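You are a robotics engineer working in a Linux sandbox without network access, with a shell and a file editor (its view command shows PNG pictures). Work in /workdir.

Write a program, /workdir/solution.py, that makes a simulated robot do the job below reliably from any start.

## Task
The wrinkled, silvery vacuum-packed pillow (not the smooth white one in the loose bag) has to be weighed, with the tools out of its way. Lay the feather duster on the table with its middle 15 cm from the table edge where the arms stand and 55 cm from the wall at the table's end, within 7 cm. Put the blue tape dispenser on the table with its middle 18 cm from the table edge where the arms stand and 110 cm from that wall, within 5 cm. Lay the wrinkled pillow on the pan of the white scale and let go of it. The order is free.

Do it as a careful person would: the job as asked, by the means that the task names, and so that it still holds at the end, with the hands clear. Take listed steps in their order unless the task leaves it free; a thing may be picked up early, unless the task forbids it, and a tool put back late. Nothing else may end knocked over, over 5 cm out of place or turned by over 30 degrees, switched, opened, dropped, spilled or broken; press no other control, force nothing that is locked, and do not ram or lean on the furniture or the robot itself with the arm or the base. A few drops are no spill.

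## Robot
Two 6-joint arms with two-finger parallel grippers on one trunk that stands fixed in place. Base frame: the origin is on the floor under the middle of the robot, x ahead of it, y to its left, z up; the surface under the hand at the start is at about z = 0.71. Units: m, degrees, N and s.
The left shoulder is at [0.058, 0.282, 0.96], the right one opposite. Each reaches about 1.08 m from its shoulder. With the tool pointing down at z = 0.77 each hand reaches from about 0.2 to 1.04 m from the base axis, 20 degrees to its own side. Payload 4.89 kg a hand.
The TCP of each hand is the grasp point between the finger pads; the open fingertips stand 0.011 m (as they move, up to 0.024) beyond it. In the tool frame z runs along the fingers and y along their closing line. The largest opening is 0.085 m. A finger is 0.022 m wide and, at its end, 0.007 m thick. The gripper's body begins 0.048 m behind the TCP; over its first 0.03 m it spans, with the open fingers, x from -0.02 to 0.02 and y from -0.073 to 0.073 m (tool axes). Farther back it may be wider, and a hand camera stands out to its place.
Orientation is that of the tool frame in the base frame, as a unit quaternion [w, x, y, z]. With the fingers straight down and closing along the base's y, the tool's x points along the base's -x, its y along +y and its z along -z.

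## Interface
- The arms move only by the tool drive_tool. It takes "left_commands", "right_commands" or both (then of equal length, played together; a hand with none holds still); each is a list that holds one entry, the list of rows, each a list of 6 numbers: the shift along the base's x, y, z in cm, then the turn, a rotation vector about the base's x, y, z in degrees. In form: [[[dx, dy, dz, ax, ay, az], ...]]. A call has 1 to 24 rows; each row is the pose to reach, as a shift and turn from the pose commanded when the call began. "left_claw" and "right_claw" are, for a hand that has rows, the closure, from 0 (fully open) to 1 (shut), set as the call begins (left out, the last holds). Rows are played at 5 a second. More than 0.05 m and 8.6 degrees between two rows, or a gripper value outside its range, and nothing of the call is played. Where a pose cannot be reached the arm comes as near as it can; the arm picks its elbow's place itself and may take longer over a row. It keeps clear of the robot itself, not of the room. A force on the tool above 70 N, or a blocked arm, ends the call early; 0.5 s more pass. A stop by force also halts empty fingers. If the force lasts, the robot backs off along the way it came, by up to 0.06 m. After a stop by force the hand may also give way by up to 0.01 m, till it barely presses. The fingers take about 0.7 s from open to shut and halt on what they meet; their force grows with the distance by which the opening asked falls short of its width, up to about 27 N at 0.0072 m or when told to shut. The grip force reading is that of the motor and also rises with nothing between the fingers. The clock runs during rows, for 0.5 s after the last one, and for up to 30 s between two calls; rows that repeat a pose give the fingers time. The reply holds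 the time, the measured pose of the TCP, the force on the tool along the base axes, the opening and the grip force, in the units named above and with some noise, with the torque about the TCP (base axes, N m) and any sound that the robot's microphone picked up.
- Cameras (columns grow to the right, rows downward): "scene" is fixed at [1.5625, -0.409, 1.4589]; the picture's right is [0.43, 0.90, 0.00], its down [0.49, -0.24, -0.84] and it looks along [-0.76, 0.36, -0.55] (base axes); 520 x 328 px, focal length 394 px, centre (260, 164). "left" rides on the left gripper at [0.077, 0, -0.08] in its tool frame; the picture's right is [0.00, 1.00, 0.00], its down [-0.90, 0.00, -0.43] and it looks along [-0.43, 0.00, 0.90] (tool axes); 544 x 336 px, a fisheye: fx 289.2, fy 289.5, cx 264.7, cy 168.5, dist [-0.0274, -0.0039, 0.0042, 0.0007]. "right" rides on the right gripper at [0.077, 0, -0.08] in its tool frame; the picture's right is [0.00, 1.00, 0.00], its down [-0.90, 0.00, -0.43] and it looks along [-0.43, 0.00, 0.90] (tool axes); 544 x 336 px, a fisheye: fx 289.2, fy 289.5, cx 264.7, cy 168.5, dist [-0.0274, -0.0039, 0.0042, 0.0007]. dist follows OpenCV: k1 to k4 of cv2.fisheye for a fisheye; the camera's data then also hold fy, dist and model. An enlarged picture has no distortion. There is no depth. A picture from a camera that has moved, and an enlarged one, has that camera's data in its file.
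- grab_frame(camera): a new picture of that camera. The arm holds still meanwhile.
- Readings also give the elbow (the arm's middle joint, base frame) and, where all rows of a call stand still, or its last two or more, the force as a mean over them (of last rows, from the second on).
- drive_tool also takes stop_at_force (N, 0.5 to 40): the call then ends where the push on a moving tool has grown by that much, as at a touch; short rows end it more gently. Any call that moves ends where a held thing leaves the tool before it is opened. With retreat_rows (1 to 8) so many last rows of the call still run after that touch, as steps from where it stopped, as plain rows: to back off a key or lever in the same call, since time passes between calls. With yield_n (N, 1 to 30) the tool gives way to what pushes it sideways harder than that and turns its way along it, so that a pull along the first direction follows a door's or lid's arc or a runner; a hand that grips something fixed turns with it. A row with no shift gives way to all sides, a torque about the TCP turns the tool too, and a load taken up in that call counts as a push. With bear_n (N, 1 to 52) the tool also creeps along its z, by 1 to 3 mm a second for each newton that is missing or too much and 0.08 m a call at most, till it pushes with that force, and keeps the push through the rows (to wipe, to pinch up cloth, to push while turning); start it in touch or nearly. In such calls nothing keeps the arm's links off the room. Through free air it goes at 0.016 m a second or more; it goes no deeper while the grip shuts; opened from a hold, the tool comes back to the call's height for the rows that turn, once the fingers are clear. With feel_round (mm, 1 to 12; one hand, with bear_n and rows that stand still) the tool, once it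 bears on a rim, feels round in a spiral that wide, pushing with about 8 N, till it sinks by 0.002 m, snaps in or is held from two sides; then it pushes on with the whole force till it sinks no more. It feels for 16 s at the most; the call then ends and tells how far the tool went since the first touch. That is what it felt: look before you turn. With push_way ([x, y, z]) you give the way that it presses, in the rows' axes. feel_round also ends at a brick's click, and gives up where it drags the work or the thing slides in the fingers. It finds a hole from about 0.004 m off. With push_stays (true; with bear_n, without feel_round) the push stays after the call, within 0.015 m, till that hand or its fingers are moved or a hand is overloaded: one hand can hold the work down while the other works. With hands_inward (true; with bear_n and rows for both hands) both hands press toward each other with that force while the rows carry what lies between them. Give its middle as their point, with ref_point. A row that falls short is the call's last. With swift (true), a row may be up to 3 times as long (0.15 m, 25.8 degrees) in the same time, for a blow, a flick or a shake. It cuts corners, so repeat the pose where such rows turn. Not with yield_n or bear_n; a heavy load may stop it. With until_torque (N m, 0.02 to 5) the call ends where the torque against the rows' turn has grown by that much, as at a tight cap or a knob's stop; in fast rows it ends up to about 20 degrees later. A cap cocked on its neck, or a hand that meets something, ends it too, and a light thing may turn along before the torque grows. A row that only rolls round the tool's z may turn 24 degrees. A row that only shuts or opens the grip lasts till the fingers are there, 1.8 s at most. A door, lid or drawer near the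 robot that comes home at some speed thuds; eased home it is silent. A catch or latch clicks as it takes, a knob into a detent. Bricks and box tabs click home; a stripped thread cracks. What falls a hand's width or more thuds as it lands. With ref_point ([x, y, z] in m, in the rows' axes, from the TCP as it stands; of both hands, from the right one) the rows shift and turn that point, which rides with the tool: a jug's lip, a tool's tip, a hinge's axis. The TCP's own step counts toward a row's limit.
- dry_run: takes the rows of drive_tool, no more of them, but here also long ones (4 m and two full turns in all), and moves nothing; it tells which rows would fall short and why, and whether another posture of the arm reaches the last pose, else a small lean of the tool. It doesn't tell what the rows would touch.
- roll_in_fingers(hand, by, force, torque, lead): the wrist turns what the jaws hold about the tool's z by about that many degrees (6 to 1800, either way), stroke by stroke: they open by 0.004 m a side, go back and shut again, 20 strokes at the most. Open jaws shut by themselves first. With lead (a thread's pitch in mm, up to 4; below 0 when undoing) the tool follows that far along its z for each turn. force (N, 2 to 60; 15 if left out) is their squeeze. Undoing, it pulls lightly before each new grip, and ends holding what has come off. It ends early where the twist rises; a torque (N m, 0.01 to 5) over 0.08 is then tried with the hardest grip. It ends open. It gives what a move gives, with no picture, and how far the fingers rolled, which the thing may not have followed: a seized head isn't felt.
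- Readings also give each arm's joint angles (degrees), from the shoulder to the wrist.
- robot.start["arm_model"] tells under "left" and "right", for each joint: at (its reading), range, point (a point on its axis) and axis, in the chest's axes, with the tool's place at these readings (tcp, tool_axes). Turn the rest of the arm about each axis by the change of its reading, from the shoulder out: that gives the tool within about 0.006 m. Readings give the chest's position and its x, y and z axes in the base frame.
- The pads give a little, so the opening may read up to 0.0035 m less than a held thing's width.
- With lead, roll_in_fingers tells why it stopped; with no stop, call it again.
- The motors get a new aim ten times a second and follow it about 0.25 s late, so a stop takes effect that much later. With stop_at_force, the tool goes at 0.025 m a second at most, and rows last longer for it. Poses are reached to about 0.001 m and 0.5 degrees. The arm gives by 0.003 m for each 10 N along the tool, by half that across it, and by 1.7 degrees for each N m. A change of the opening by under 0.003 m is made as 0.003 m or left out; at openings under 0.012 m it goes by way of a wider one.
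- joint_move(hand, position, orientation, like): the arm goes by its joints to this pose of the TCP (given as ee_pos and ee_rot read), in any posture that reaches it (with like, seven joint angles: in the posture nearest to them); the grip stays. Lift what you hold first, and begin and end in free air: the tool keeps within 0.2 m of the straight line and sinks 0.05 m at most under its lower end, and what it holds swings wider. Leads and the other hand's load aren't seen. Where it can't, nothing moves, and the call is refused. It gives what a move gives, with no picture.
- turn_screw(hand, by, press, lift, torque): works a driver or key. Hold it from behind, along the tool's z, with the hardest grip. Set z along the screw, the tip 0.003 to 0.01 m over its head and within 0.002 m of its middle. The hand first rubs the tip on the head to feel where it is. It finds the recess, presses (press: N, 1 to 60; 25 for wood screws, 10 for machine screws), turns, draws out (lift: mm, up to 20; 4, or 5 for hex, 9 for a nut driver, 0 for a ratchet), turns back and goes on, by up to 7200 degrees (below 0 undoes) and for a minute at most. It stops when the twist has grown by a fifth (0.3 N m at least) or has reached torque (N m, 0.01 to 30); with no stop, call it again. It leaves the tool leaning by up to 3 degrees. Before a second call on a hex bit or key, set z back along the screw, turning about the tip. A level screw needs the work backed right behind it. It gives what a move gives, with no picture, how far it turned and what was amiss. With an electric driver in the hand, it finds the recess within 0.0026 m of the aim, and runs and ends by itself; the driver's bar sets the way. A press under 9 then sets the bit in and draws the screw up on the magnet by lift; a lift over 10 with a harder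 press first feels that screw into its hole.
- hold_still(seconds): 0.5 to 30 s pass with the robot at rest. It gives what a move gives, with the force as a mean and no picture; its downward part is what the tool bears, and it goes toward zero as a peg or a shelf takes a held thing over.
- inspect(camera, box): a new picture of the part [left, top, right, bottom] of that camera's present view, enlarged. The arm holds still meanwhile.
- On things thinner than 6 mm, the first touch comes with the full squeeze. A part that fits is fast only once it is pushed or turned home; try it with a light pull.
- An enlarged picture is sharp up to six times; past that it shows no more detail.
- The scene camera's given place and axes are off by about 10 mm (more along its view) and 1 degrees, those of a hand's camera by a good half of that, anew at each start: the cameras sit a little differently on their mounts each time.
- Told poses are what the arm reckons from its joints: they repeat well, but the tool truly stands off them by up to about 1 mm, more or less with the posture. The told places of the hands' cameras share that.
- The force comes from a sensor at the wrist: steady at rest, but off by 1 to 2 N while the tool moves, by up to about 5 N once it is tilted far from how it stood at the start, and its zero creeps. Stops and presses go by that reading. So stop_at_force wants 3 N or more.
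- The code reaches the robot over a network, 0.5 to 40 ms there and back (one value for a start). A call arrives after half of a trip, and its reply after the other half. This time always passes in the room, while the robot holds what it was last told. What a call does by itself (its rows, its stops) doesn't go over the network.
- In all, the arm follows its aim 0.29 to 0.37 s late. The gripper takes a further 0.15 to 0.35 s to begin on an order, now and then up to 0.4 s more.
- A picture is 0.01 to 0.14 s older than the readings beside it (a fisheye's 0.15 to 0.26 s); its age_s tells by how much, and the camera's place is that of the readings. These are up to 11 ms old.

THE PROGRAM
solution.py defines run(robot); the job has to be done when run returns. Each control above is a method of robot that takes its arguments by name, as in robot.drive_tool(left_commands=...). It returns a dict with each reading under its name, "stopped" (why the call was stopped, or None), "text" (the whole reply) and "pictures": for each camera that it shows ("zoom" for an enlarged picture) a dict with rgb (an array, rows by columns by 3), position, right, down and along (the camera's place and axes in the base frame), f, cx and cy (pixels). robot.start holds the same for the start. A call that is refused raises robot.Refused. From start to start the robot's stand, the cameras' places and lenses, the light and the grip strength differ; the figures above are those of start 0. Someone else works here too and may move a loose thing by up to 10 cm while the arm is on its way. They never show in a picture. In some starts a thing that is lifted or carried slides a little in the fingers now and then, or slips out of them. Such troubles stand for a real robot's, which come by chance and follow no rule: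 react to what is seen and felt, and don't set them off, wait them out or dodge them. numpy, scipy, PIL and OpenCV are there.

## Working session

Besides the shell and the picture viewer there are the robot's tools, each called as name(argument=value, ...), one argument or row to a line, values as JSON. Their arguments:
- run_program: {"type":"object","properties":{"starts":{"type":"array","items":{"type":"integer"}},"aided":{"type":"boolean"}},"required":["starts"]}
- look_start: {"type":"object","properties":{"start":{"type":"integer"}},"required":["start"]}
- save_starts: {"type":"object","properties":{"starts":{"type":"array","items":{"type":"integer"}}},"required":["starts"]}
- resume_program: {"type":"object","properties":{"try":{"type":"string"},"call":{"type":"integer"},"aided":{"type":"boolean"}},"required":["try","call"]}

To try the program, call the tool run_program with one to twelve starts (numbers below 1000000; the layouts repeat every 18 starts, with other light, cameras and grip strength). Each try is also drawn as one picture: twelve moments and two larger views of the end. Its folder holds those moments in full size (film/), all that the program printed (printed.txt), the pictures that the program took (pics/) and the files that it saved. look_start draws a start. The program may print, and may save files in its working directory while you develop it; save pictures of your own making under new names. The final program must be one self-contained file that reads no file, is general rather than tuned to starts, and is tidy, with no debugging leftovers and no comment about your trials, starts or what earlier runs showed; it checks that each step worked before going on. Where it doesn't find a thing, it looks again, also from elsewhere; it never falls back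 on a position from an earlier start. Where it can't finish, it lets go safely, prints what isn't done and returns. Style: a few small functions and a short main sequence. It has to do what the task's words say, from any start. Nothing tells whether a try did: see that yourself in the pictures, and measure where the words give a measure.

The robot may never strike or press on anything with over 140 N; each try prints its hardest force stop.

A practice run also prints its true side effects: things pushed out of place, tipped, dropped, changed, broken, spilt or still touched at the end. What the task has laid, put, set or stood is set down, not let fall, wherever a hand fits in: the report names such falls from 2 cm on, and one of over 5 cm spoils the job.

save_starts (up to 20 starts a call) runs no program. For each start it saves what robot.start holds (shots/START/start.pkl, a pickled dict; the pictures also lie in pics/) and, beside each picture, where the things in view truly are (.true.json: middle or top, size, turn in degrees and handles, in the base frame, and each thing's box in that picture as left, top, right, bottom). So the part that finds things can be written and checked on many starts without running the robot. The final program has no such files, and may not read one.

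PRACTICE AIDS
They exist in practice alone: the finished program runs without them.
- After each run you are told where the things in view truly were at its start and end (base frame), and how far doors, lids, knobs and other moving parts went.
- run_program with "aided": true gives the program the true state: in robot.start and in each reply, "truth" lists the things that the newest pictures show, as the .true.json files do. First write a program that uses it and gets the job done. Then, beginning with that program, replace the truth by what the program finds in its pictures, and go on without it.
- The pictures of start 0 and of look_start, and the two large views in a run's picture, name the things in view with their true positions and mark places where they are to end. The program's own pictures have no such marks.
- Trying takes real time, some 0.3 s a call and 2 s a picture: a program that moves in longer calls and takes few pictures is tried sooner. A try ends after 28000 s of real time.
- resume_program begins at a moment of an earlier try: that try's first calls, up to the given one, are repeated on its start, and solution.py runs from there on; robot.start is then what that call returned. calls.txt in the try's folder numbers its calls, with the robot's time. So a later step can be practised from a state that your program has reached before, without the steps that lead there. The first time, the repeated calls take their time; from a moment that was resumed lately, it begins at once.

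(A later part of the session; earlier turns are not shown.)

```bash
cd /workdir; cat -n w/main.py
```

```text
     1	"""Weigh the vacuum-packed pillow.
     2	
     3	The tape dispenser and the feather duster are carried to their places on the table. Then both hands
     4	press the pillow's ends together till it arches, carry the arch over the scale and let it down on the pan.
     5	Everything is found with the hand cameras. Lengths are in m, angles in degrees, forces in N.
     6	"""
     7	from collections import namedtuple
     8	
     9	import cv2
    10	import numpy as np
    11	from scipy import ndimage
    12	from scipy.spatial.transform import Rotation
    13	
    14	# The job: distance from the table's near edge, distance from the wall, tolerance.
    15	DUSTER_PLACE = (0.15, 0.55, 0.07)
    16	DISPENSER_PLACE = (0.18, 1.10, 0.05)
    17	
    18	# The things.
    19	TABLE = 0.71
    20	SCALE_SIZE = (0.22, 0.17, 0.018)
    21	PAN_OFFSET = 0.025              # from the scale's middle to where a load goes, away from the display and button
    22	DISPENSER_HEIGHT = 0.06
    23	HUB_OFFSET = 0.032              # from the dispenser's middle back to its hub
    24	HUB_RADIUS = 0.033              # to the middle of the wall that the hub and the tape roll make
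    25	DUSTER_LENGTH = 0.427
    26	PILLOW_THICKNESS = 0.058
    27	
    28	# The robot.
    29	HANDS = ("left", "right")
    30	OPENING = 0.085
    31	CAMERA = np.array([0.077, 0, -0.08])    # in the tool frame
    32	WRIST = np.array([0, 0, -0.242])        # in the tool frame
    33	REACH = 0.895                           # of the wrist, from the arm's base
    34	CLEAR = 0.95                            # a height of the TCP that clears everything on the table
    35	
    36	CELL = 0.002                            # side of a cell in the maps of the table
    37	ATTEMPTS = 6
    38	AHEAD, UP = np.array([1.0, 0.0]), np.array([0.0, 0.0, 1.0])
    39	
    40	Table = namedtuple("Table", "corner inward along")
    41	Thing = namedtuple("Thing", "middle axis cells")
    42	Pillow = namedtuple("Pillow", "middle axis cells ends height")
    43	Grasp = namedtuple("Grasp", "position rotation opening widths")
    44	Tool = namedtuple("Tool", "find has_colour grasp level view_height lift")
    45	
    46	
    47	class Unfinished(Exception):
    48	    """A step that cannot be carried out."""
    49	
    50	
    51	# ---------------------------------------------------------------- pictures to maps
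    52	
    53	def unit(v):
    54	    return v / np.linalg.norm(v)
    55	
    56	
    57	def across(v):
    58	    """The level vector a quarter turn to the left of v."""
    59	    return np.array([-v[1], v[0]])
    60	
    61	
    62	def turned(v, angle):
    63	    return np.cos(np.radians(angle)) * v + np.sin(np.radians(angle)) * across(v)
    64	
    65	
    66	def blur(image, sigma):
    67	    return cv2.GaussianBlur(image, (0, 0), sigma)
    68	
    69	
    70	def grid(middle, half_x, half_y):
    71	    """The places (x, y) of a map's cells."""
    72	    xs, ys = (c + np.arange(-h, h, CELL) for c, h in zip(middle, (half_x, half_y)))
    73	    return np.stack(np.meshgrid(xs, ys, indexing="ij"), -1)
    74	
    75	
    76	def sample(pic, image, places, z):
    77	    """The image's values at these places of the level z, and which of the places are in free view."""
    78	    d = np.dstack([places, np.broadcast_to(z, places.shape[:2])]) - pic["position"]
    79	    x, y, depth = d @ pic["right"], d @ pic["down"], d @ pic["along"]
    80	    if "dist" in pic:
    81	        radius = np.hypot(x, y) + 1e-9
    82	        angle = np.arctan2(radius, depth)
    83	        gain = angle * np.polyval([*pic["dist"][::-1], 1], angle ** 2) / radius
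    84	    else:
    85	        gain = 1 / np.maximum(depth, 1e-6)
    86	    x, y = gain * x, gain * y
    87	    u, v = pic["cx"] + pic["f"] * x, pic["cy"] + pic.get("fy", pic["f"]) * y
    88	    seen = (u > 1) & (v > 1) & (u < image.shape[1] - 2) & (v < image.shape[0] - 2)
    89	    if "dist" in pic:
    90	        seen &= (np.hypot(x, y) < 0.98) & ((y < 0.18) | (abs(x) < 0.26))    # lens rim and open fingers
    91	    return cv2.remap(image, u.astype("f4"), v.astype("f4"), cv2.INTER_LINEAR), seen
    92	
    93	
    94	def colours(pic):
    95	    """The picture scaled so that the grey table is 1 in every channel."""
    96	    rgb = blur(pic["rgb"].astype("f4"), 0.7)
    97	    grey = (np.ptp(rgb, axis=2) < 0.3 * rgb.max(2)) & (rgb.min(2) > 50)
    98	    return rgb / np.median(rgb[grey] if grey.any() else rgb + 1, axis=0)
    99	
   100	
   101	def detail(pic):
   102	    """The picture's fine texture, at even contrast."""
   103	    light = np.log(pic["rgb"].astype("f4").mean(2) + 10)
   104	    fine = blur(light, 0.7) - blur(light, 3)
   105	    return fine / np.sqrt(blur(fine ** 2, 3) + 1e-4)
   106	
   107	
   108	def likeness(a, b):
   109	    """Local correlation of two texture maps."""
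   110	    return blur(a * b, 3) / np.sqrt(blur(a * a, 3) * blur(b * b, 3) + 1e-3)
   111	
   112	
   113	def height_map(pics, places):
   114	    """Height over the table at each place, from the level at which the pictures agree; nan where unknown."""
   115	    textures, levels = [detail(p) for p in pics], np.arange(-0.024, 0.125, 0.004)
   116	    scores = []
   117	    for level in levels:
   118	        maps, seen = zip(*(sample(p, t, places, TABLE + level) for p, t in zip(pics, textures)))
   119	        agreement = np.mean([likeness(maps[i - 1], maps[i]) for i in range(len(maps))], axis=0)
   120	        scores.append(agreement * np.all(seen, axis=0))
   121	    heights = ndimage.median_filter(levels[np.argmax(scores, axis=0)], 5)
   122	    known = np.max(scores, axis=0) > 0.5
   123	    if known.sum() < 1000:
   124	        return np.full(known.shape, np.nan)
   125	    basis = np.dstack([places, np.ones(known.shape)])
   126	    level = np.percentile(heights[known], 25)
   127	    for margin in (0.015, 0.008, 0.006):
   128	        bare = known & (abs(heights - level) < margin)
   129	        level = basis @ np.linalg.lstsq(basis[bare], heights[bare], rcond=None)[0]
   130	    return np.where(known, heights - level, np.nan)
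   131	
   132	
   133	def patches(mask, least_area, most_area):
   134	    """The connected parts of a map's mask, holes filled, whose area lies in this range; largest first."""
   135	    labels, _ = ndimage.label(ndimage.binary_fill_holes(mask))
   136	    areas = np.bincount(labels.ravel()) * CELL ** 2
   137	    return [labels == i for i in np.argsort(-areas) if i and least_area < areas[i] < most_area]
   138	
   139	
   140	def long_axis(points):
   141	    return np.linalg.eigh(np.cov(points.T))[1][:, 1]
   142	
   143	
   144	# ---------------------------------------------------------------- finding things
   145	
   146	def straight_border(pic, middle, normals):
   147	    """The sharpest straight border near middle that has the table on its +normal side: a point on it."""
   148	    image, best = colours(pic), (0.15, None)
   149	    offsets, spots = np.arange(-0.2, 0.2, CELL), np.arange(-0.25, 0.25, 0.005)
   150	    for normal in normals:
   151	        places = middle + offsets[:, None, None] * normal + spots[None, :, None] * across(normal)
   152	        view, seen = sample(pic, image, places, TABLE)
   153	        outside, inside = view[:-6], view[6:]
   154	        on_table = seen[:-6] & seen[6:] & (np.ptp(inside, axis=2) < 0.25) & (inside.min(2) > 0.45)
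   155	        step = np.median(abs(inside - outside).sum(2) * on_table, axis=1)
   156	        step = ndimage.gaussian_filter1d(step, 2)
   157	        if step.max() > best[0]:
   158	            best = step.max(), middle + offsets[step.argmax() + 3] * normal
   159	    return best[1]
   160	
   161	
   162	def find_table(left_pic, right_pic):
   163	    """The corner where the near edge meets the wall, with the directions into the table and along the edge."""
   164	    normals = [turned(AHEAD, angle) for angle in range(-10, 11)]
   165	    left, right = (straight_border(pic, pic["position"][:2] - 0.1, normals) for pic in (left_pic, right_pic))
   166	    if left is None or right is None:
   167	        return None
   168	    along = unit(right - left)
   169	    wall = straight_border(left_pic, left + 0.15 * across(along) - 0.45 * along, [along])
   170	    return None if wall is None else Table(left + ((wall - left) @ along) * along, across(along), along)
   171	
   172	
   173	def is_teal(view):
   174	    red, green, blue = np.moveaxis(view, -1, 0)
   175	    return (red < 0.7 * green) & (blue > 0.9 * green) & (blue < 1.35 * green) & (green > 0.2)
   176	
   177	
   178	def is_dark(view):
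   179	    return view[..., 1] < 0.4
   180	
   181	
   182	def find_dispenser(pic):
   183	    """The dispenser, lying on its side; the axis points from the round hub to the nose."""
   184	    places = grid(pic["position"][:2], 0.45, 0.55)
   185	    view, seen = sample(pic, colours(pic), places, DISPENSER.level)
   186	    teal = seen & is_teal(view)
   187	    for body in patches(ndimage.binary_closing(teal, iterations=2), 0.003, 0.014):
   188	        depth = ndimage.distance_transform_edt(body) * CELL
   189	        hub = places[depth > depth.max() - CELL].mean(0)
   190	        nose = places[body & (np.linalg.norm(places - hub, axis=2) > 0.05)]
   191	        if len(nose) > 50:
   192	            axis = unit(nose.mean(0) - hub)
   193	            return Thing(hub + HUB_OFFSET * axis, axis, places[body & teal])
   194	    return None
   195	
   196	
   197	def find_duster(pic):
   198	    """The duster by its dark, reddish feathers, which taper toward the handle; the axis points that way."""
   199	    places = grid(pic["position"][:2] + [0.1, 0], 0.45, 0.55)
   200	    view, seen = sample(pic, colours(pic), places, DUSTER.level)
   201	    for feathers in patches(ndimage.binary_opening(seen & is_dark(view)), 0.009, 0.03):
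   202	        points, tint = places[feathers], view[feathers]
   203	        axis, centre = long_axis(points), points.mean(0)
   204	        lengthwise = (points - centre) @ axis
   205	        if np.mean(lengthwise ** 3) < 0:
   206	            axis, lengthwise = -axis, -lengthwise
   207	        reddish = np.mean(tint[:, 0] > 1.6 * tint[:, 1])
   208	        whole = seen[ndimage.binary_dilation(feathers, iterations=2)].all()
   209	        if whole and 0.22 < np.ptp(lengthwise) < 0.36 and 0.08 < reddish < 0.8:
   210	            return Thing(centre + axis * (np.percentile(lengthwise, 0.5) + DUSTER_LENGTH / 2), axis, points)
   211	    return None
   212	
   213	
   214	def find_scale(pic):
   215	    """The empty scale, a smooth white oblong; the axis points away from its display."""
   216	    places = grid(pic["position"][:2], 0.45, 0.55)
   217	    view, seen = sample(pic, colours(pic), places, TABLE + SCALE_SIZE[2])
   218	    light = np.log(view.mean(2) + 0.1)
   219	    smooth = seen & (light > 0.15) & (ndimage.gaussian_gradient_magnitude(light, 1) < 0.025)
   220	    for plate in patches(ndimage.binary_opening(smooth, iterations=2), 0.02, 0.045):
   221	        middle, sides, angle = cv2.minAreaRect(places[plate].astype("f4"))
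   222	        if np.allclose(sorted(sides)[::-1], np.array(SCALE_SIZE[:2]) - 0.01, atol=0.018):
   223	            middle, axis = np.array(middle), turned(AHEAD, angle + 90 * (sides[1] > sides[0]))
   224	            marks = plate & (light < np.median(light[plate]) - 0.15)
   225	            return Thing(middle, -axis if np.sum((places[marks] - middle) @ axis) > 0 else axis, places[plate])
   226	    return None
   227	
   228	
   229	def find_pillow(pics, near):
   230	    """The pillow as a flat slab in the height map. Its axis points left and runs through the twisted tail."""
   231	    places = grid(near, 0.3, 0.5)
   232	    heights = height_map(pics, places)
   233	    raised = ndimage.binary_closing(heights > 0.03, iterations=2)
   234	    for slab in patches(ndimage.binary_opening(ndimage.binary_fill_holes(raised), iterations=15), 0.06, 0.13):
   235	        slab = ndimage.binary_dilation(slab, iterations=6) & (raised | slab)
   236	        points, middle = places[slab], places[slab].mean(0)
   237	        axis = long_axis(points)
   238	        axis = through_tail(places - middle, heights, axis * np.sign(axis[1]), np.ptp(points @ axis) / 2)
   239	        spine = (points - middle)[abs((points - middle) @ across(axis)) < 0.05] @ axis
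   240	        ends, height = np.percentile(spine, [0.5, 99.5]), np.nanpercentile(heights[slab], 70)
   241	        if 0.41 < np.ptp(ends) < 0.53 and height < 0.1:
   242	            return Pillow(middle, axis, points, ends, height)
   243	    return None
   244	
   245	
   246	def through_tail(offsets, heights, axis, half_length):
   247	    """The axis, turned a little so that it runs along the low ridge that stands out from one end."""
   248	    best = 0.006, axis
   249	    for angle in np.arange(-12, 12.1):
   250	        trial = turned(axis, angle)
   251	        lengthwise, sideways = offsets @ trial, abs(offsets @ across(trial))
   252	        for sign in (-1, 1):
   253	            beyond = abs(sign * lengthwise - half_length - 0.045) < 0.02
   254	            ridge, flanks = (np.nan_to_num(heights[beyond & band]).clip(0, 0.025)
   255	                             for band in (sideways < 0.014, abs(sideways - 0.04) < 0.012))
   256	            if ridge.size and flanks.size and ridge.mean() - flanks.mean() > best[0]:
   257	                best = ridge.mean() - flanks.mean(), trial
   258	    return best[1]
   259	
   260	
   261	# ---------------------------------------------------------------- moving
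   262	
   263	def stance(heading, pitch):
   264	    """The tool pointing down with its camera behind it, the fingers tipped by pitch toward the level heading."""
   265	    heading, cos, sin = np.append(heading, 0), np.cos(np.radians(pitch)), np.sin(np.radians(pitch))
   266	    x, z = -cos * heading - sin * UP, sin * heading - cos * UP
   267	    return Rotation.from_matrix(np.column_stack([x, np.cross(z, x), z]))
   268	
   269	
   270	def carried(pose, start, end, turn):
   271	    """The pose after the place start has gone to end and turned about the upright."""
   272	    spin = Rotation.from_euler("z", turn, degrees=True)
   273	    return spin.apply(pose[0] - [*start, 0]) + [*end, 0], spin * pose[1]
   274	
   275	
   276	def angle_to_line(axis, line):
   277	    """The smaller turn that lays axis along the line."""
   278	    return (np.degrees(np.arctan2(across(axis) @ line, axis @ line)) + 90) % 180 - 90
   279	
   280	
   281	class Arms:
   282	    """Both arms, with their newest readings."""
   283	
   284	    def __init__(self, robot):
   285	        self.robot, self.state = robot, robot.start
   286	        chest, model = np.array(robot.start["chest position"]), robot.start["arm_model"]
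   287	        self.base = {hand: chest + model[hand]["point"][0] for hand in HANDS}
   288	        self.rest = {hand: (self.base[hand] * [1, y, 1] + [0.38, 0, 0.14], stance(AHEAD, 0))
< truncated lines 290-307 >
...None, touch=None):
   307	        """Takes the hands straight to their goals (position, rotation). False if they are stopped on the way."""
   308	        while True:
   309	            ways = {}
   310	            for hand, (position, rotation) in goals.items():
   311	                here, facing = self.pose(hand)
   312	                ways[hand] = np.r_[100 * (position - here), (rotation * facing.inv()).as_rotvec(degrees=True)]
   313	            rows = 1 + int(max(max(np.linalg.norm(way[:3]) / (100 * step), np.linalg.norm(way[3:]) / 7)
   314	                               for way in ways.values()))
   315	            call = {"stop_at_force": touch} if touch else {}
   316	            for hand, way in ways.items():
   317	                call[hand + "_commands"] = [[(way * (i + 1) / rows).tolist() for i in range(min(rows, 24))]]
   318	                if opening is not None:
   319	                    call[hand + "_claw"] = 1 - opening / OPENING
   320	            self.state = self.robot.drive_tool(**call)
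   321	            left_over = max(np.linalg.norm(goals[hand][0] - self.pose(hand)[0]) for hand in goals)
   322	            if self.state["stopped"] or left_over > max(rows - 24, 0) * step + 0.015:
   323	                return False
   324	            if rows <= 24:
   325	                return True
   326	
   327	    def shift(self, shifts, **options):
   328	        return self.move({hand: (self.pose(hand)[0] + by, self.pose(hand)[1]) for hand, by in shifts.items()}, **options)
   329	
   330	    def travel(self, goals, opening=OPENING):
   331	        """Takes the empty hands over everything to their goals; a hand without one goes to rest."""
   332	        low = {hand: CLEAR - self.pose(hand)[0][2] for hand in HANDS}
   333	        if max(low.values()) > 0.02:
   334	            self.shift({hand: by * UP for hand, by in low.items() if by > 0.02})
   335	        if not any(self.move({**self.rest, **goals}, opening=opening) for _ in range(2)):
   336	            raise Unfinished("an arm cannot get to where it is needed")
   337	
   338	    def grip(self, hand, opening):
   339	        """Sets the fingers and returns the width at which they come to rest."""
   340	        self.shift({hand: np.zeros(3)}, opening=opening)
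   341	        self.wait()
   342	        return self.state[hand + "_grip_width"]
   343	
   344	    def wait(self):
   345	        self.state = self.robot.hold_still(seconds=0.8)
   346	
   347	    def forces(self):
   348	        self.wait()
   349	        return {hand: np.array(self.state[hand + "_force"]) for hand in HANDS}
   350	
   351	    def picture(self, camera):
   352	        return self.robot.grab_frame(camera=camera)["pictures"][camera]
   353	
   354	    def look(self, spot, height, back=0.0):
   355	        """A picture of a place on the table from this height, from as nearly above it as a hand gets, less back."""
   356	        hand = "left" if spot[1] > 0 else "right"
   357	
   358	        def pose_from(distance):
   359	            rotation = stance(AHEAD, np.degrees(np.arctan2(distance, height)) - 14)
   360	            eye = [spot[0] - distance, min(spot[1], self.base["left"][1] - 0.05), TABLE + height]
   361	            return eye - rotation.apply(CAMERA), rotation
   362	
   363	        distance = next((d for d in np.arange(0, 0.5, 0.01) if self.reaches(hand, *pose_from(d))), 0.5)
   364	        self.travel({hand: pose_from(distance + back)})
   365	        self.wait()
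   366	        return self.picture(hand)
   367	
   368	
   369	# ---------------------------------------------------------------- looking round
   370	
   371	def place_on(table, from_edge, from_wall):
   372	    return table.corner + from_edge * table.inward + from_wall * table.along
   373	
   374	
   375	def measure_table(arms):
   376	    """Finds the table's near edge and the wall from over the edge."""
   377	    for shift, pitch in ((0, -15), (-0.08, -8), (0.08, -22)):
   378	        arms.travel({hand: (arms.rest[hand][0] + [shift, 0, 0], stance(AHEAD, pitch)) for hand in HANDS})
   379	        arms.wait()
   380	        table = find_table(*(arms.picture(hand) for hand in HANDS))
   381	        if table:
   382	            return table
   383	    raise Unfinished("the table's edge and the wall are not found")
   384	
   385	
   386	def search(table, find_at, last_seen):
   387	    """What find_at(spot) finds where the thing was last seen, or else anywhere over the table."""
   388	    spots = [place_on(table, x, y) for y in (0.7, 0.3, 1.05) for x in (0.7, 0.42, 0.15)]
   389	    for spot in spots if last_seen is None else [last_seen] + sorted(spots, key=lambda s: np.linalg.norm(s - last_seen)):
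   390	        thing = find_at(spot)
   391	        if thing:
   392	            return thing
   393	    raise Unfinished("it is not found")
   394	
   395	
   396	def locate_tool(arms, tool, spot):
   397	    """Looks for the tool at this spot, then again from above it till two looks agree."""
   398	    thing = tool.find(arms.look(spot, 0.48))
   399	    for _ in range(3):
   400	        closer = thing and tool.find(arms.look(thing.cells.mean(0), tool.view_height))
   401	        if not closer or np.linalg.norm(closer.middle - thing.middle) < 0.03:
   402	            return closer
   403	        thing = closer
   404	    return thing
   405	
   406	
   407	def locate_pillow(arms, spot):
   408	    """Finds the pillow in three views of this spot, and again in views of the pillow if it lay off to a side."""
   409	    for _ in range(2):
   410	        pillow = find_pillow([arms.look(spot, 0.45, back) for back in (0.08, 0.04, 0)], spot)
   411	        if not pillow or np.linalg.norm(pillow.middle - spot) < 0.06:
   412	            break
   413	        spot = pillow.middle
   414	    return pillow
   415	
   416	
   417	# ---------------------------------------------------------------- the tools
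   418	
   419	def dispenser_grasp(arms, hand, dispenser):
   420	    """One finger in the hub and one on the tape roll, on the side away from the brake."""
   421	    spot = dispenser.middle - HUB_OFFSET * dispenser.axis - HUB_RADIUS * across(dispenser.axis)
   422	    position = np.append(spot, TABLE + DISPENSER_HEIGHT - 0.006)
   423	    rotation = arms.leaned(hand, position, stance(dispenser.axis * np.copysign(1, dispenser.axis[0]), 0), "y", 15)
   424	    return rotation is not None and Grasp(position, rotation, 0.042, (0.008, 0.024))
   425	
   426	
   427	def duster_grasp(arms, hand, duster):
   428	    """Across the feathers, as near the middle as the arm reaches."""
   429	    for offset in (0.03, 0.06, 0.09, 0.12, 0.15):
   430	        position = np.append(duster.middle - offset * duster.axis, TABLE + 0.03)
   431	        rotation = arms.leaned(hand, position, stance(duster.axis * np.copysign(1, duster.axis[0]), 0), "y", 25)
   432	        if rotation is not None:
   433	            return Grasp(position, rotation, OPENING, (0.012, 0.06))
   434	    return None
   435	
   436	
   437	DISPENSER = Tool(find_dispenser, is_teal, dispenser_grasp, level=TABLE + 0.07, view_height=0.32, lift=0.035)
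   438	DUSTER = Tool(find_duster, is_dark, duster_grasp, level=TABLE + 0.02, view_height=0.42, lift=0.1)
   439	
   440	
   441	def still_there(pic, tool, thing):
   442	    """Whether the picture shows the tool's colour where the tool was found."""
   443	    view, seen = sample(pic, colours(pic), thing.cells[None], tool.level)
   444	    return seen.sum() > 50 and tool.has_colour(view)[seen].mean() > 0.6
   445	
   446	
   447	def pick_up(arms, hand, tool, thing, grasp):
   448	    """Grips and lifts the tool. False, with the hand empty, if it has been moved or isn't held as it should be."""
   449	    arms.travel({hand: (grasp.position + (CLEAR - grasp.position[2]) * UP, grasp.rotation)})
   450	    arms.move({hand: (grasp.position + 0.1 * UP, grasp.rotation)}, opening=grasp.opening)
   451	    arms.wait()
   452	    if not still_there(arms.picture(hand), tool, thing):
   453	        return False
   454	    arms.move({hand: (grasp.position, grasp.rotation)}, step=0.01, touch=5)
   455	    narrowest, widest = grasp.widths
   456	    if narrowest < arms.grip(hand, 0) < widest and arms.shift({hand: tool.lift * UP}, step=0.02):
   457	        return True
   458	    set_down(arms, hand, grasp.opening)
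   459	    return False
   460	
   461	
   462	def set_down(arms, hand, opening):
   463	    """Lowers what the hand holds, if anything, till it rests, and lets go."""
   464	    if arms.state[hand + "_grip_width"] > 0.004:
   465	        arms.shift({hand: (TABLE + 0.025 - arms.pose(hand)[0][2]) * UP}, step=0.01, touch=7)
   466	    arms.grip(hand, opening)
   467	
   468	
   469	def put_away(arms, table, tool, place, line, last_seen=None):
   470	    """Brings the tool to its place, laid along the line, till a look confirms it. Returns where it first lay."""
   471	    goal, tolerance, first_seen = place_on(table, *place[:2]), place[2], None
   472	    for attempt in range(ATTEMPTS + 1):
   473	        thing = search(table, lambda spot: locate_tool(arms, tool, spot), last_seen)
   474	        first_seen = thing.middle if first_seen is None else first_seen
   475	        if np.linalg.norm(thing.middle - goal) < tolerance - 0.025:
   476	            return first_seen
   477	        hand = "left" if thing.middle[1] + goal[1] > 0 else "right"
   478	        grasp, last_seen = tool.grasp(arms, hand, thing), thing.cells.mean(0)
   479	        if not grasp:
   480	            raise Unfinished("it lies out of reach")
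   481	        if attempt < ATTEMPTS and pick_up(arms, hand, tool, thing, grasp):
   482	            turn = angle_to_line(thing.axis, line)
   483	            arms.move({hand: carried(arms.pose(hand), thing.middle, goal, turn)}, step=0.03)
   484	            last_seen = arms.pose(hand)[0][:2]
   485	            set_down(arms, hand, grasp.opening)
   486	    raise Unfinished("it could not be brought to its place")
   487	
   488	
   489	# ---------------------------------------------------------------- the pillow
   490	
   491	def cradle_pose(arms, hand, pillow):
   492	    """Open fingers on the table just beyond one end, their tips leaning in under the pillow's rounded edge."""
   493	    side = 1 if hand == "left" else -1
   494	    spot = pillow.middle + pillow.axis * (pillow.ends[hand == "left"] + side * 0.03)
   495	    rotation = arms.leaned(hand, np.append(spot, TABLE + 0.025), stance(side * pillow.axis, -40), "x", 35)
   496	    if rotation is None:
   497	        raise Unfinished("it lies out of reach")
   498	    tips = rotation.apply([[x, y, 0.011] for x in (-0.011, 0.011) for y in (-0.05, 0.05)])
   499	    return np.append(spot, TABLE + 0.004 - tips[:, 2].min()), rotation
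   500	
   501	
   502	def unmoved(before, now, pillow):
   503	    """Whether two pictures of the fixed camera show the same wrinkles on the pillow."""
   504	    core = pillow.middle + 0.6 * (pillow.cells - pillow.middle)
   505	    same, seen = sample(now, likeness(detail(before), detail(now)), core[None], TABLE + pillow.height)
   506	    return not seen.any() or np.mean(same[seen] > 0.7) > 0.15
   507	
   508	
   509	def press_ends(arms, by, **options):
   510	    """Moves each hand toward the other, or away from it if by is negative."""
   511	    inward = unit((arms.pose("right")[0] - arms.pose("left")[0]) * [1, 1, 0])
   512	    return arms.shift({"left": by * inward, "right": -by * inward}, **options)
   513	
   514	
   515	def holds_pillow(arms, empty):
   516	    """Whether the pillow pushes both hands apart."""
   517	    inward, forces = unit(arms.pose("right")[0] - arms.pose("left")[0]), arms.forces()
   518	    return min((empty["left"] - forces["left"]) @ inward, (forces["right"] - empty["right"]) @ inward) > 3
   519	
   520	
   521	def carry_pillow(arms, pillow, goal, line):
   522	    """Presses the pillow into an arch, carries its middle to the goal and lets it flatten there."""
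   523	    before = arms.picture("scene")
   524	    poses = {hand: cradle_pose(arms, hand, pillow) for hand in HANDS}
   525	    arms.travel({hand: (position + (CLEAR - position[2]) * UP, rotation) for hand, (position, rotation) in poses.items()})
   526	    arms.move({hand: (position + 0.08 * UP, rotation) for hand, (position, rotation) in poses.items()})
   527	    empty = arms.forces()
   528	    if not unmoved(before, arms.picture("scene"), pillow):
   529	        return pillow.middle
   530	    arms.move(poses, step=0.01, touch=6)
   531	    is_down = all(arms.pose(hand)[0][2] < poses[hand][0][2] + 0.01 for hand in HANDS)
   532	    if not (is_down and unmoved(before, arms.picture("scene"), pillow)):
   533	        return pillow.middle
   534	    press_ends(arms, 0.07, step=0.01, touch=12)
   535	    press_ends(arms, 0.02, step=0.004)
   536	    middle, level = pillow.middle, arms.pose("left")[0][2]
   537	    if holds_pillow(arms, empty):
   538	        arms.shift({hand: 0.06 * UP for hand in HANDS}, step=0.01)
   539	        lifted, turn = {hand: arms.pose(hand) for hand in HANDS}, angle_to_line(pillow.axis, line)
   540	        for part in (1 / 3, 2 / 3, 1):
   541	            if not holds_pillow(arms, empty):
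   542	                break
   543	            middle = pillow.middle + part * (goal - pillow.middle)
   544	            arms.move({hand: carried(lifted[hand], pillow.middle, middle, part * turn) for hand in HANDS}, step=0.02)
   545	        if holds_pillow(arms, empty):
   546	            arms.shift({hand: (level + 0.012 - arms.pose("left")[0][2]) * UP for hand in HANDS}, step=0.008)
   547	    press_ends(arms, -0.055, step=0.003)
   548	    return middle
   549	
   550	
   551	def weigh_pillow(arms, table, scale_spot):
   552	    """Lays the pillow on the pan, till a look shows it there, raised by the scale's height."""
   553	    scale, last_seen = search(table, lambda spot: find_scale(arms.look(spot, 0.4)), scale_spot), None
   554	    for attempt in range(ATTEMPTS + 1):
   555	        pillow = search(table, lambda spot: locate_pillow(arms, spot), last_seen)
   556	        pan = scale.middle + PAN_OFFSET * scale.axis
   557	        if np.linalg.norm(pillow.middle - pan) < 0.035 and pillow.height > PILLOW_THICKNESS + SCALE_SIZE[2] / 2:
   558	            return
   559	        if attempt < ATTEMPTS:
   560	            last_seen = carry_pillow(arms, pillow, pan, table.along)
   561	    raise Unfinished("it could not be laid on the pan")
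   562	
   563	
   564	# ---------------------------------------------------------------- the job
   565	
   566	def run(robot):
   567	    arms = Arms(robot)
   568	    table = measure_table(arms)
   569	    scale_spot = put_away(arms, table, DISPENSER, DISPENSER_PLACE, table.inward)
   570	    put_away(arms, table, DUSTER, DUSTER_PLACE, table.along)
   571	    weigh_pillow(arms, table, scale_spot)
   572	    arms.travel({})
```

```bash
cd /workdir; cat w/dbg.py; cat w/off.py; cat w/tile.py; ls runs; ls runs/011_start2 runs/011_start2/pics; cat runs/011_start2/log.txt | head -120
```

```text
_log=open('log.txt','w'); np.set_printoptions(precision=3,suppress=True,linewidth=200)
def _p(*a): _log.write(' '.join(str(x) for x in a)+'\n'); _log.flush()
def _fmt(r):
    if isinstance(r,tuple) and hasattr(r,'_fields'): return ' '.join(f'{k}={np.round(v,3)}' for k,v in r._asdict().items() if k not in('cells','rotation'))
    return r
def _wrap(n):
    f=globals()[n]
    def g(*a,**k):
        r=f(*a,**k); _p(n,_fmt(r)); return r
    globals()[n]=g
for _n in 'find_table find_dispenser find_duster find_scale find_pillow still_there unmoved holds_pillow pick_up'.split(): _wrap(_n)
DISPENSER=DISPENSER._replace(find=find_dispenser); DUSTER=DUSTER._replace(find=find_duster)
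_mv=Arms.move
def _move(s,goals,**k):
    r=_mv(s,goals,**k); L=s.state
    if not r or min(g[0][2] for g in goals.values())<0.86:
        _p('  t',L['clock'],r,*[f"{h[0]} {np.array(L[h+'_ee_pos'])} F{L[h+'_force']} w{L[h+'_grip_width']}" for h in goals],(L['stopped'] or '')[15:70], '' if r or L['stopped'] else [g[0] for g in goals.values()])
    return r
Arms.move=_move
import cv2,json,glob,numpy as np
def load(f):
    p=json.load(open(f[:-4]+'.json')); p={k:(np.array(v) if isinstance(v,list) else v) for k,v in p.items()}
    p['rgb']=cv2.imread(f)[:,:,::-1].copy(); return p
def pics(run): return [load(f) for f in sorted(glob.glob(run+'/pics/*.png'))]
def truth(run): return {t['name']:t for t in json.load(open(run+'/truth.json'))}
import sys,cv2,numpy as np,os
# tile.py out cols width files...
out,cols,W=sys.argv[1],int(sys.argv[2]),int(sys.argv[3])
ims=[]
for f in sys.argv[4:]:
    im=cv2.imread(f); H=int(W*0.625); s=min(W/im.shape[1],H/im.shape[0])
    im=cv2.resize(im,None,fx=s,fy=s,interpolation=cv2.INTER_CUBIC if s>1 else cv2.INTER_AREA)
    c=np.zeros((H,W,3),np.uint8); c[:im.shape[0],:im.shape[1]]=im[:H,:W]
    cv2.putText(c,os.path.basename(f)[:-4],(5,18),0,0.55,(0,255,255),1)
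    ims.append(c)
while len(ims)%cols: ims.append(ims[0]*0)
cv2.imwrite(out,np.vstack([np.hstack(ims[k:k+cols]) for k in range(0,len(ims),cols)]))
002_start0
003_start0
004_start0
005_start0
006_start0
007_start0
008_start0
009_start1
009_start10
009_start12
009_start16
009_start4
009_start7
010_start10
010_start12
010_start16
010_start6
011_start2
runs/011_start2:
calls.txt
film
film.png
log.txt
pics
printed.txt
solution.py

runs/011_start2/pics:
000_left.json
000_left.png
000_right.json
000_right.png
000_scene.json
000_scene.png
003_left.json
003_left.png
004_right.json
004_right.png
008_right.json
008_right.png
012_right.json
012_right.png
015_right.json
015_right.png
020_right.json
020_right.png
036_right.json
036_right.png
039_right.json
039_right.png
043_right.json
043_right.png
047_left.json
047_left.png
051_left.json
051_left.png
067_left.json
067_left.png
071_right.json
071_right.png
075_right.json
075_right.png
078_right.json
078_right.png
082_right.json
082_right.png
085_right.json
085_right.png
086_scene.json
086_scene.png
find_table corner=[0.26  0.593] inward=[1.    0.028] along=[ 0.028 -1.   ]
find_dispenser None
find_dispenser middle=[ 0.642 -0.159] axis=[-0.998 -0.055]
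find_dispenser middle=[ 0.64  -0.158] axis=[-0.999 -0.053]
still_there True
  t 26.2 True r [ 0.671 -0.124  0.763] F[-0.4, 0.1, 1.0] w0.042  
  t 28.3 True r [ 0.671 -0.124  0.764] F[-0.5, 0.2, 0.9] w0.0153  
  t 30.7 True r [ 0.671 -0.123  0.798] F[-0.3, 0.3, -2.0] w0.0153  
pick_up True
  t 34.0 True r [ 0.502 -0.468  0.798] F[0.1, 0.6, -1.5] w0.0153  
  t 37.1 False r [ 0.502 -0.468  0.746] F[-0.2, 0.2, -1.2] w0.0153 7 (right hand): the force on the tool changed by as muc 
  t 38.4 True r [ 0.502 -0.468  0.746] F[0.1, 0.1, 0.7] w0.0416  
find_dispenser middle=[ 0.475 -0.515] axis=[-0.993 -0.116]
find_dispenser middle=[ 0.471 -0.516] axis=[-0.995 -0.1  ]
find_duster middle=[1.037 0.37 ] axis=[0.984 0.179]
find_duster middle=[1.018 0.383] axis=[0.986 0.169]
  t 61.2 True l [0.989 0.379 0.84 ] F[1.1, -1.1, 0.0] w0.0853  
still_there True
  t 67.2 True l [0.989 0.377 0.74 ] F[0.2, -1.3, -0.5] w0.0853  
  t 69.1 True l [0.989 0.377 0.743] F[-0.8, -1.0, 5.6] w0.0476  
  t 72.1 True l [0.989 0.377 0.839] F[0.6, -0.5, -0.8] w0.0344  
pick_up True
  t 77.4 True l [0.427 0.018 0.84 ] F[0.9, 0.2, 0.2] w0.0344  
  t 82.2 False l [0.427 0.017 0.744] F[0.5, 0.5, 2.2] w0.0344 11 (left hand): the force on the tool changed by as muc 
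  t 83.9 True l [0.427 0.018 0.744] F[0.7, 0.4, 1.1] w0.0853  
find_duster middle=[0.415 0.062] axis=[-0.01  1.  ]
find_duster middle=[0.433 0.058] axis=[-0.015  1.   ]
find_scale middle=[ 0.656 -0.158] axis=[-1.  0.]
find_pillow middle=[ 0.983 -0.083] axis=[-0.064  0.998] ends=[-0.243  0.258] height=0.059
```

```bash
cd /workdir; sed -n 281,310p w/main.py; python w/tile.py w/t.png 2 760 runs/011_start2/pics/075_right.png runs/011_start2/pics/078_right.png runs/011_start2/pics/082_right.png runs/011_start2/pics/085_right.png runs/011_start2/pics/003_left.png runs/011_start2/pics/004_right.png; cat runs/011_start2/calls.txt | tail -22 | cut -c1-160
```

```text
class Arms:
    """Both arms, with their newest readings."""

    def __init__(self, robot):
        self.robot, self.state = robot, robot.start
        chest, model = np.array(robot.start["chest position"]), robot.start["arm_model"]
        self.base = {hand: chest + model[hand]["point"][0] for hand in HANDS}
        self.rest = {hand: (self.base[hand] * [1, y, 1] + [0.38, 0, 0.14], stance(AHEAD, 0))
                     for hand, y in zip(HANDS, (0.7, 1.0))}

    def pose(self, hand):
        w, x, y, z = self.state[hand + "_ee_rot"]
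        return np.array(self.state[hand + "_ee_pos"]), Rotation.from_quat([x, y, z, w])

    def reaches(self, hand, position, rotation):
        return np.linalg.norm(position + rotation.apply(WRIST) - self.base[hand]) < REACH

    def leaned(self, hand, position, rotation, tool_axis, limit):
        """The rotation, leaned about one of the tool's axes just enough to reach; None if limit isn't enough."""
        for lean in sorted(range(-limit, limit + 1), key=abs):
            trial = rotation * Rotation.from_euler(tool_axis, lean, degrees=True)
            if self.reaches(hand, position, trial) and self.reaches(hand, position + 0.1 * UP, trial):
                return trial
        return None

    def move(self, goals, step=0.04, opening=None, touch=None):
        """Takes the hands straight to their goals (position, rotation). False if they are stopped on the way."""
        while True:
            ways = {}
            for hand, (position, rotation) in goals.items():
49 83.9 s drive_tool
50 85.2 s hold_still
51 87.1 s drive_tool
52 90.6 s drive_tool
53 91.9 s hold_still
54 91.9 s grab_frame
55 95.6 s drive_tool
56 97.0 s hold_still
57 97.0 s grab_frame
58 100.1 s drive_tool
59 101.4 s hold_still
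60 101.4 s grab_frame
61 103.2 s drive_tool
62 104.5 s hold_still
63 104.6 s grab_frame
64 105.6 s drive_tool
65 106.9 s hold_still
66 107.0 s grab_frame
67 107.9 s drive_tool
68 109.2 s hold_still
69 109.2 s grab_frame
70 111.3 s grab_frame
```

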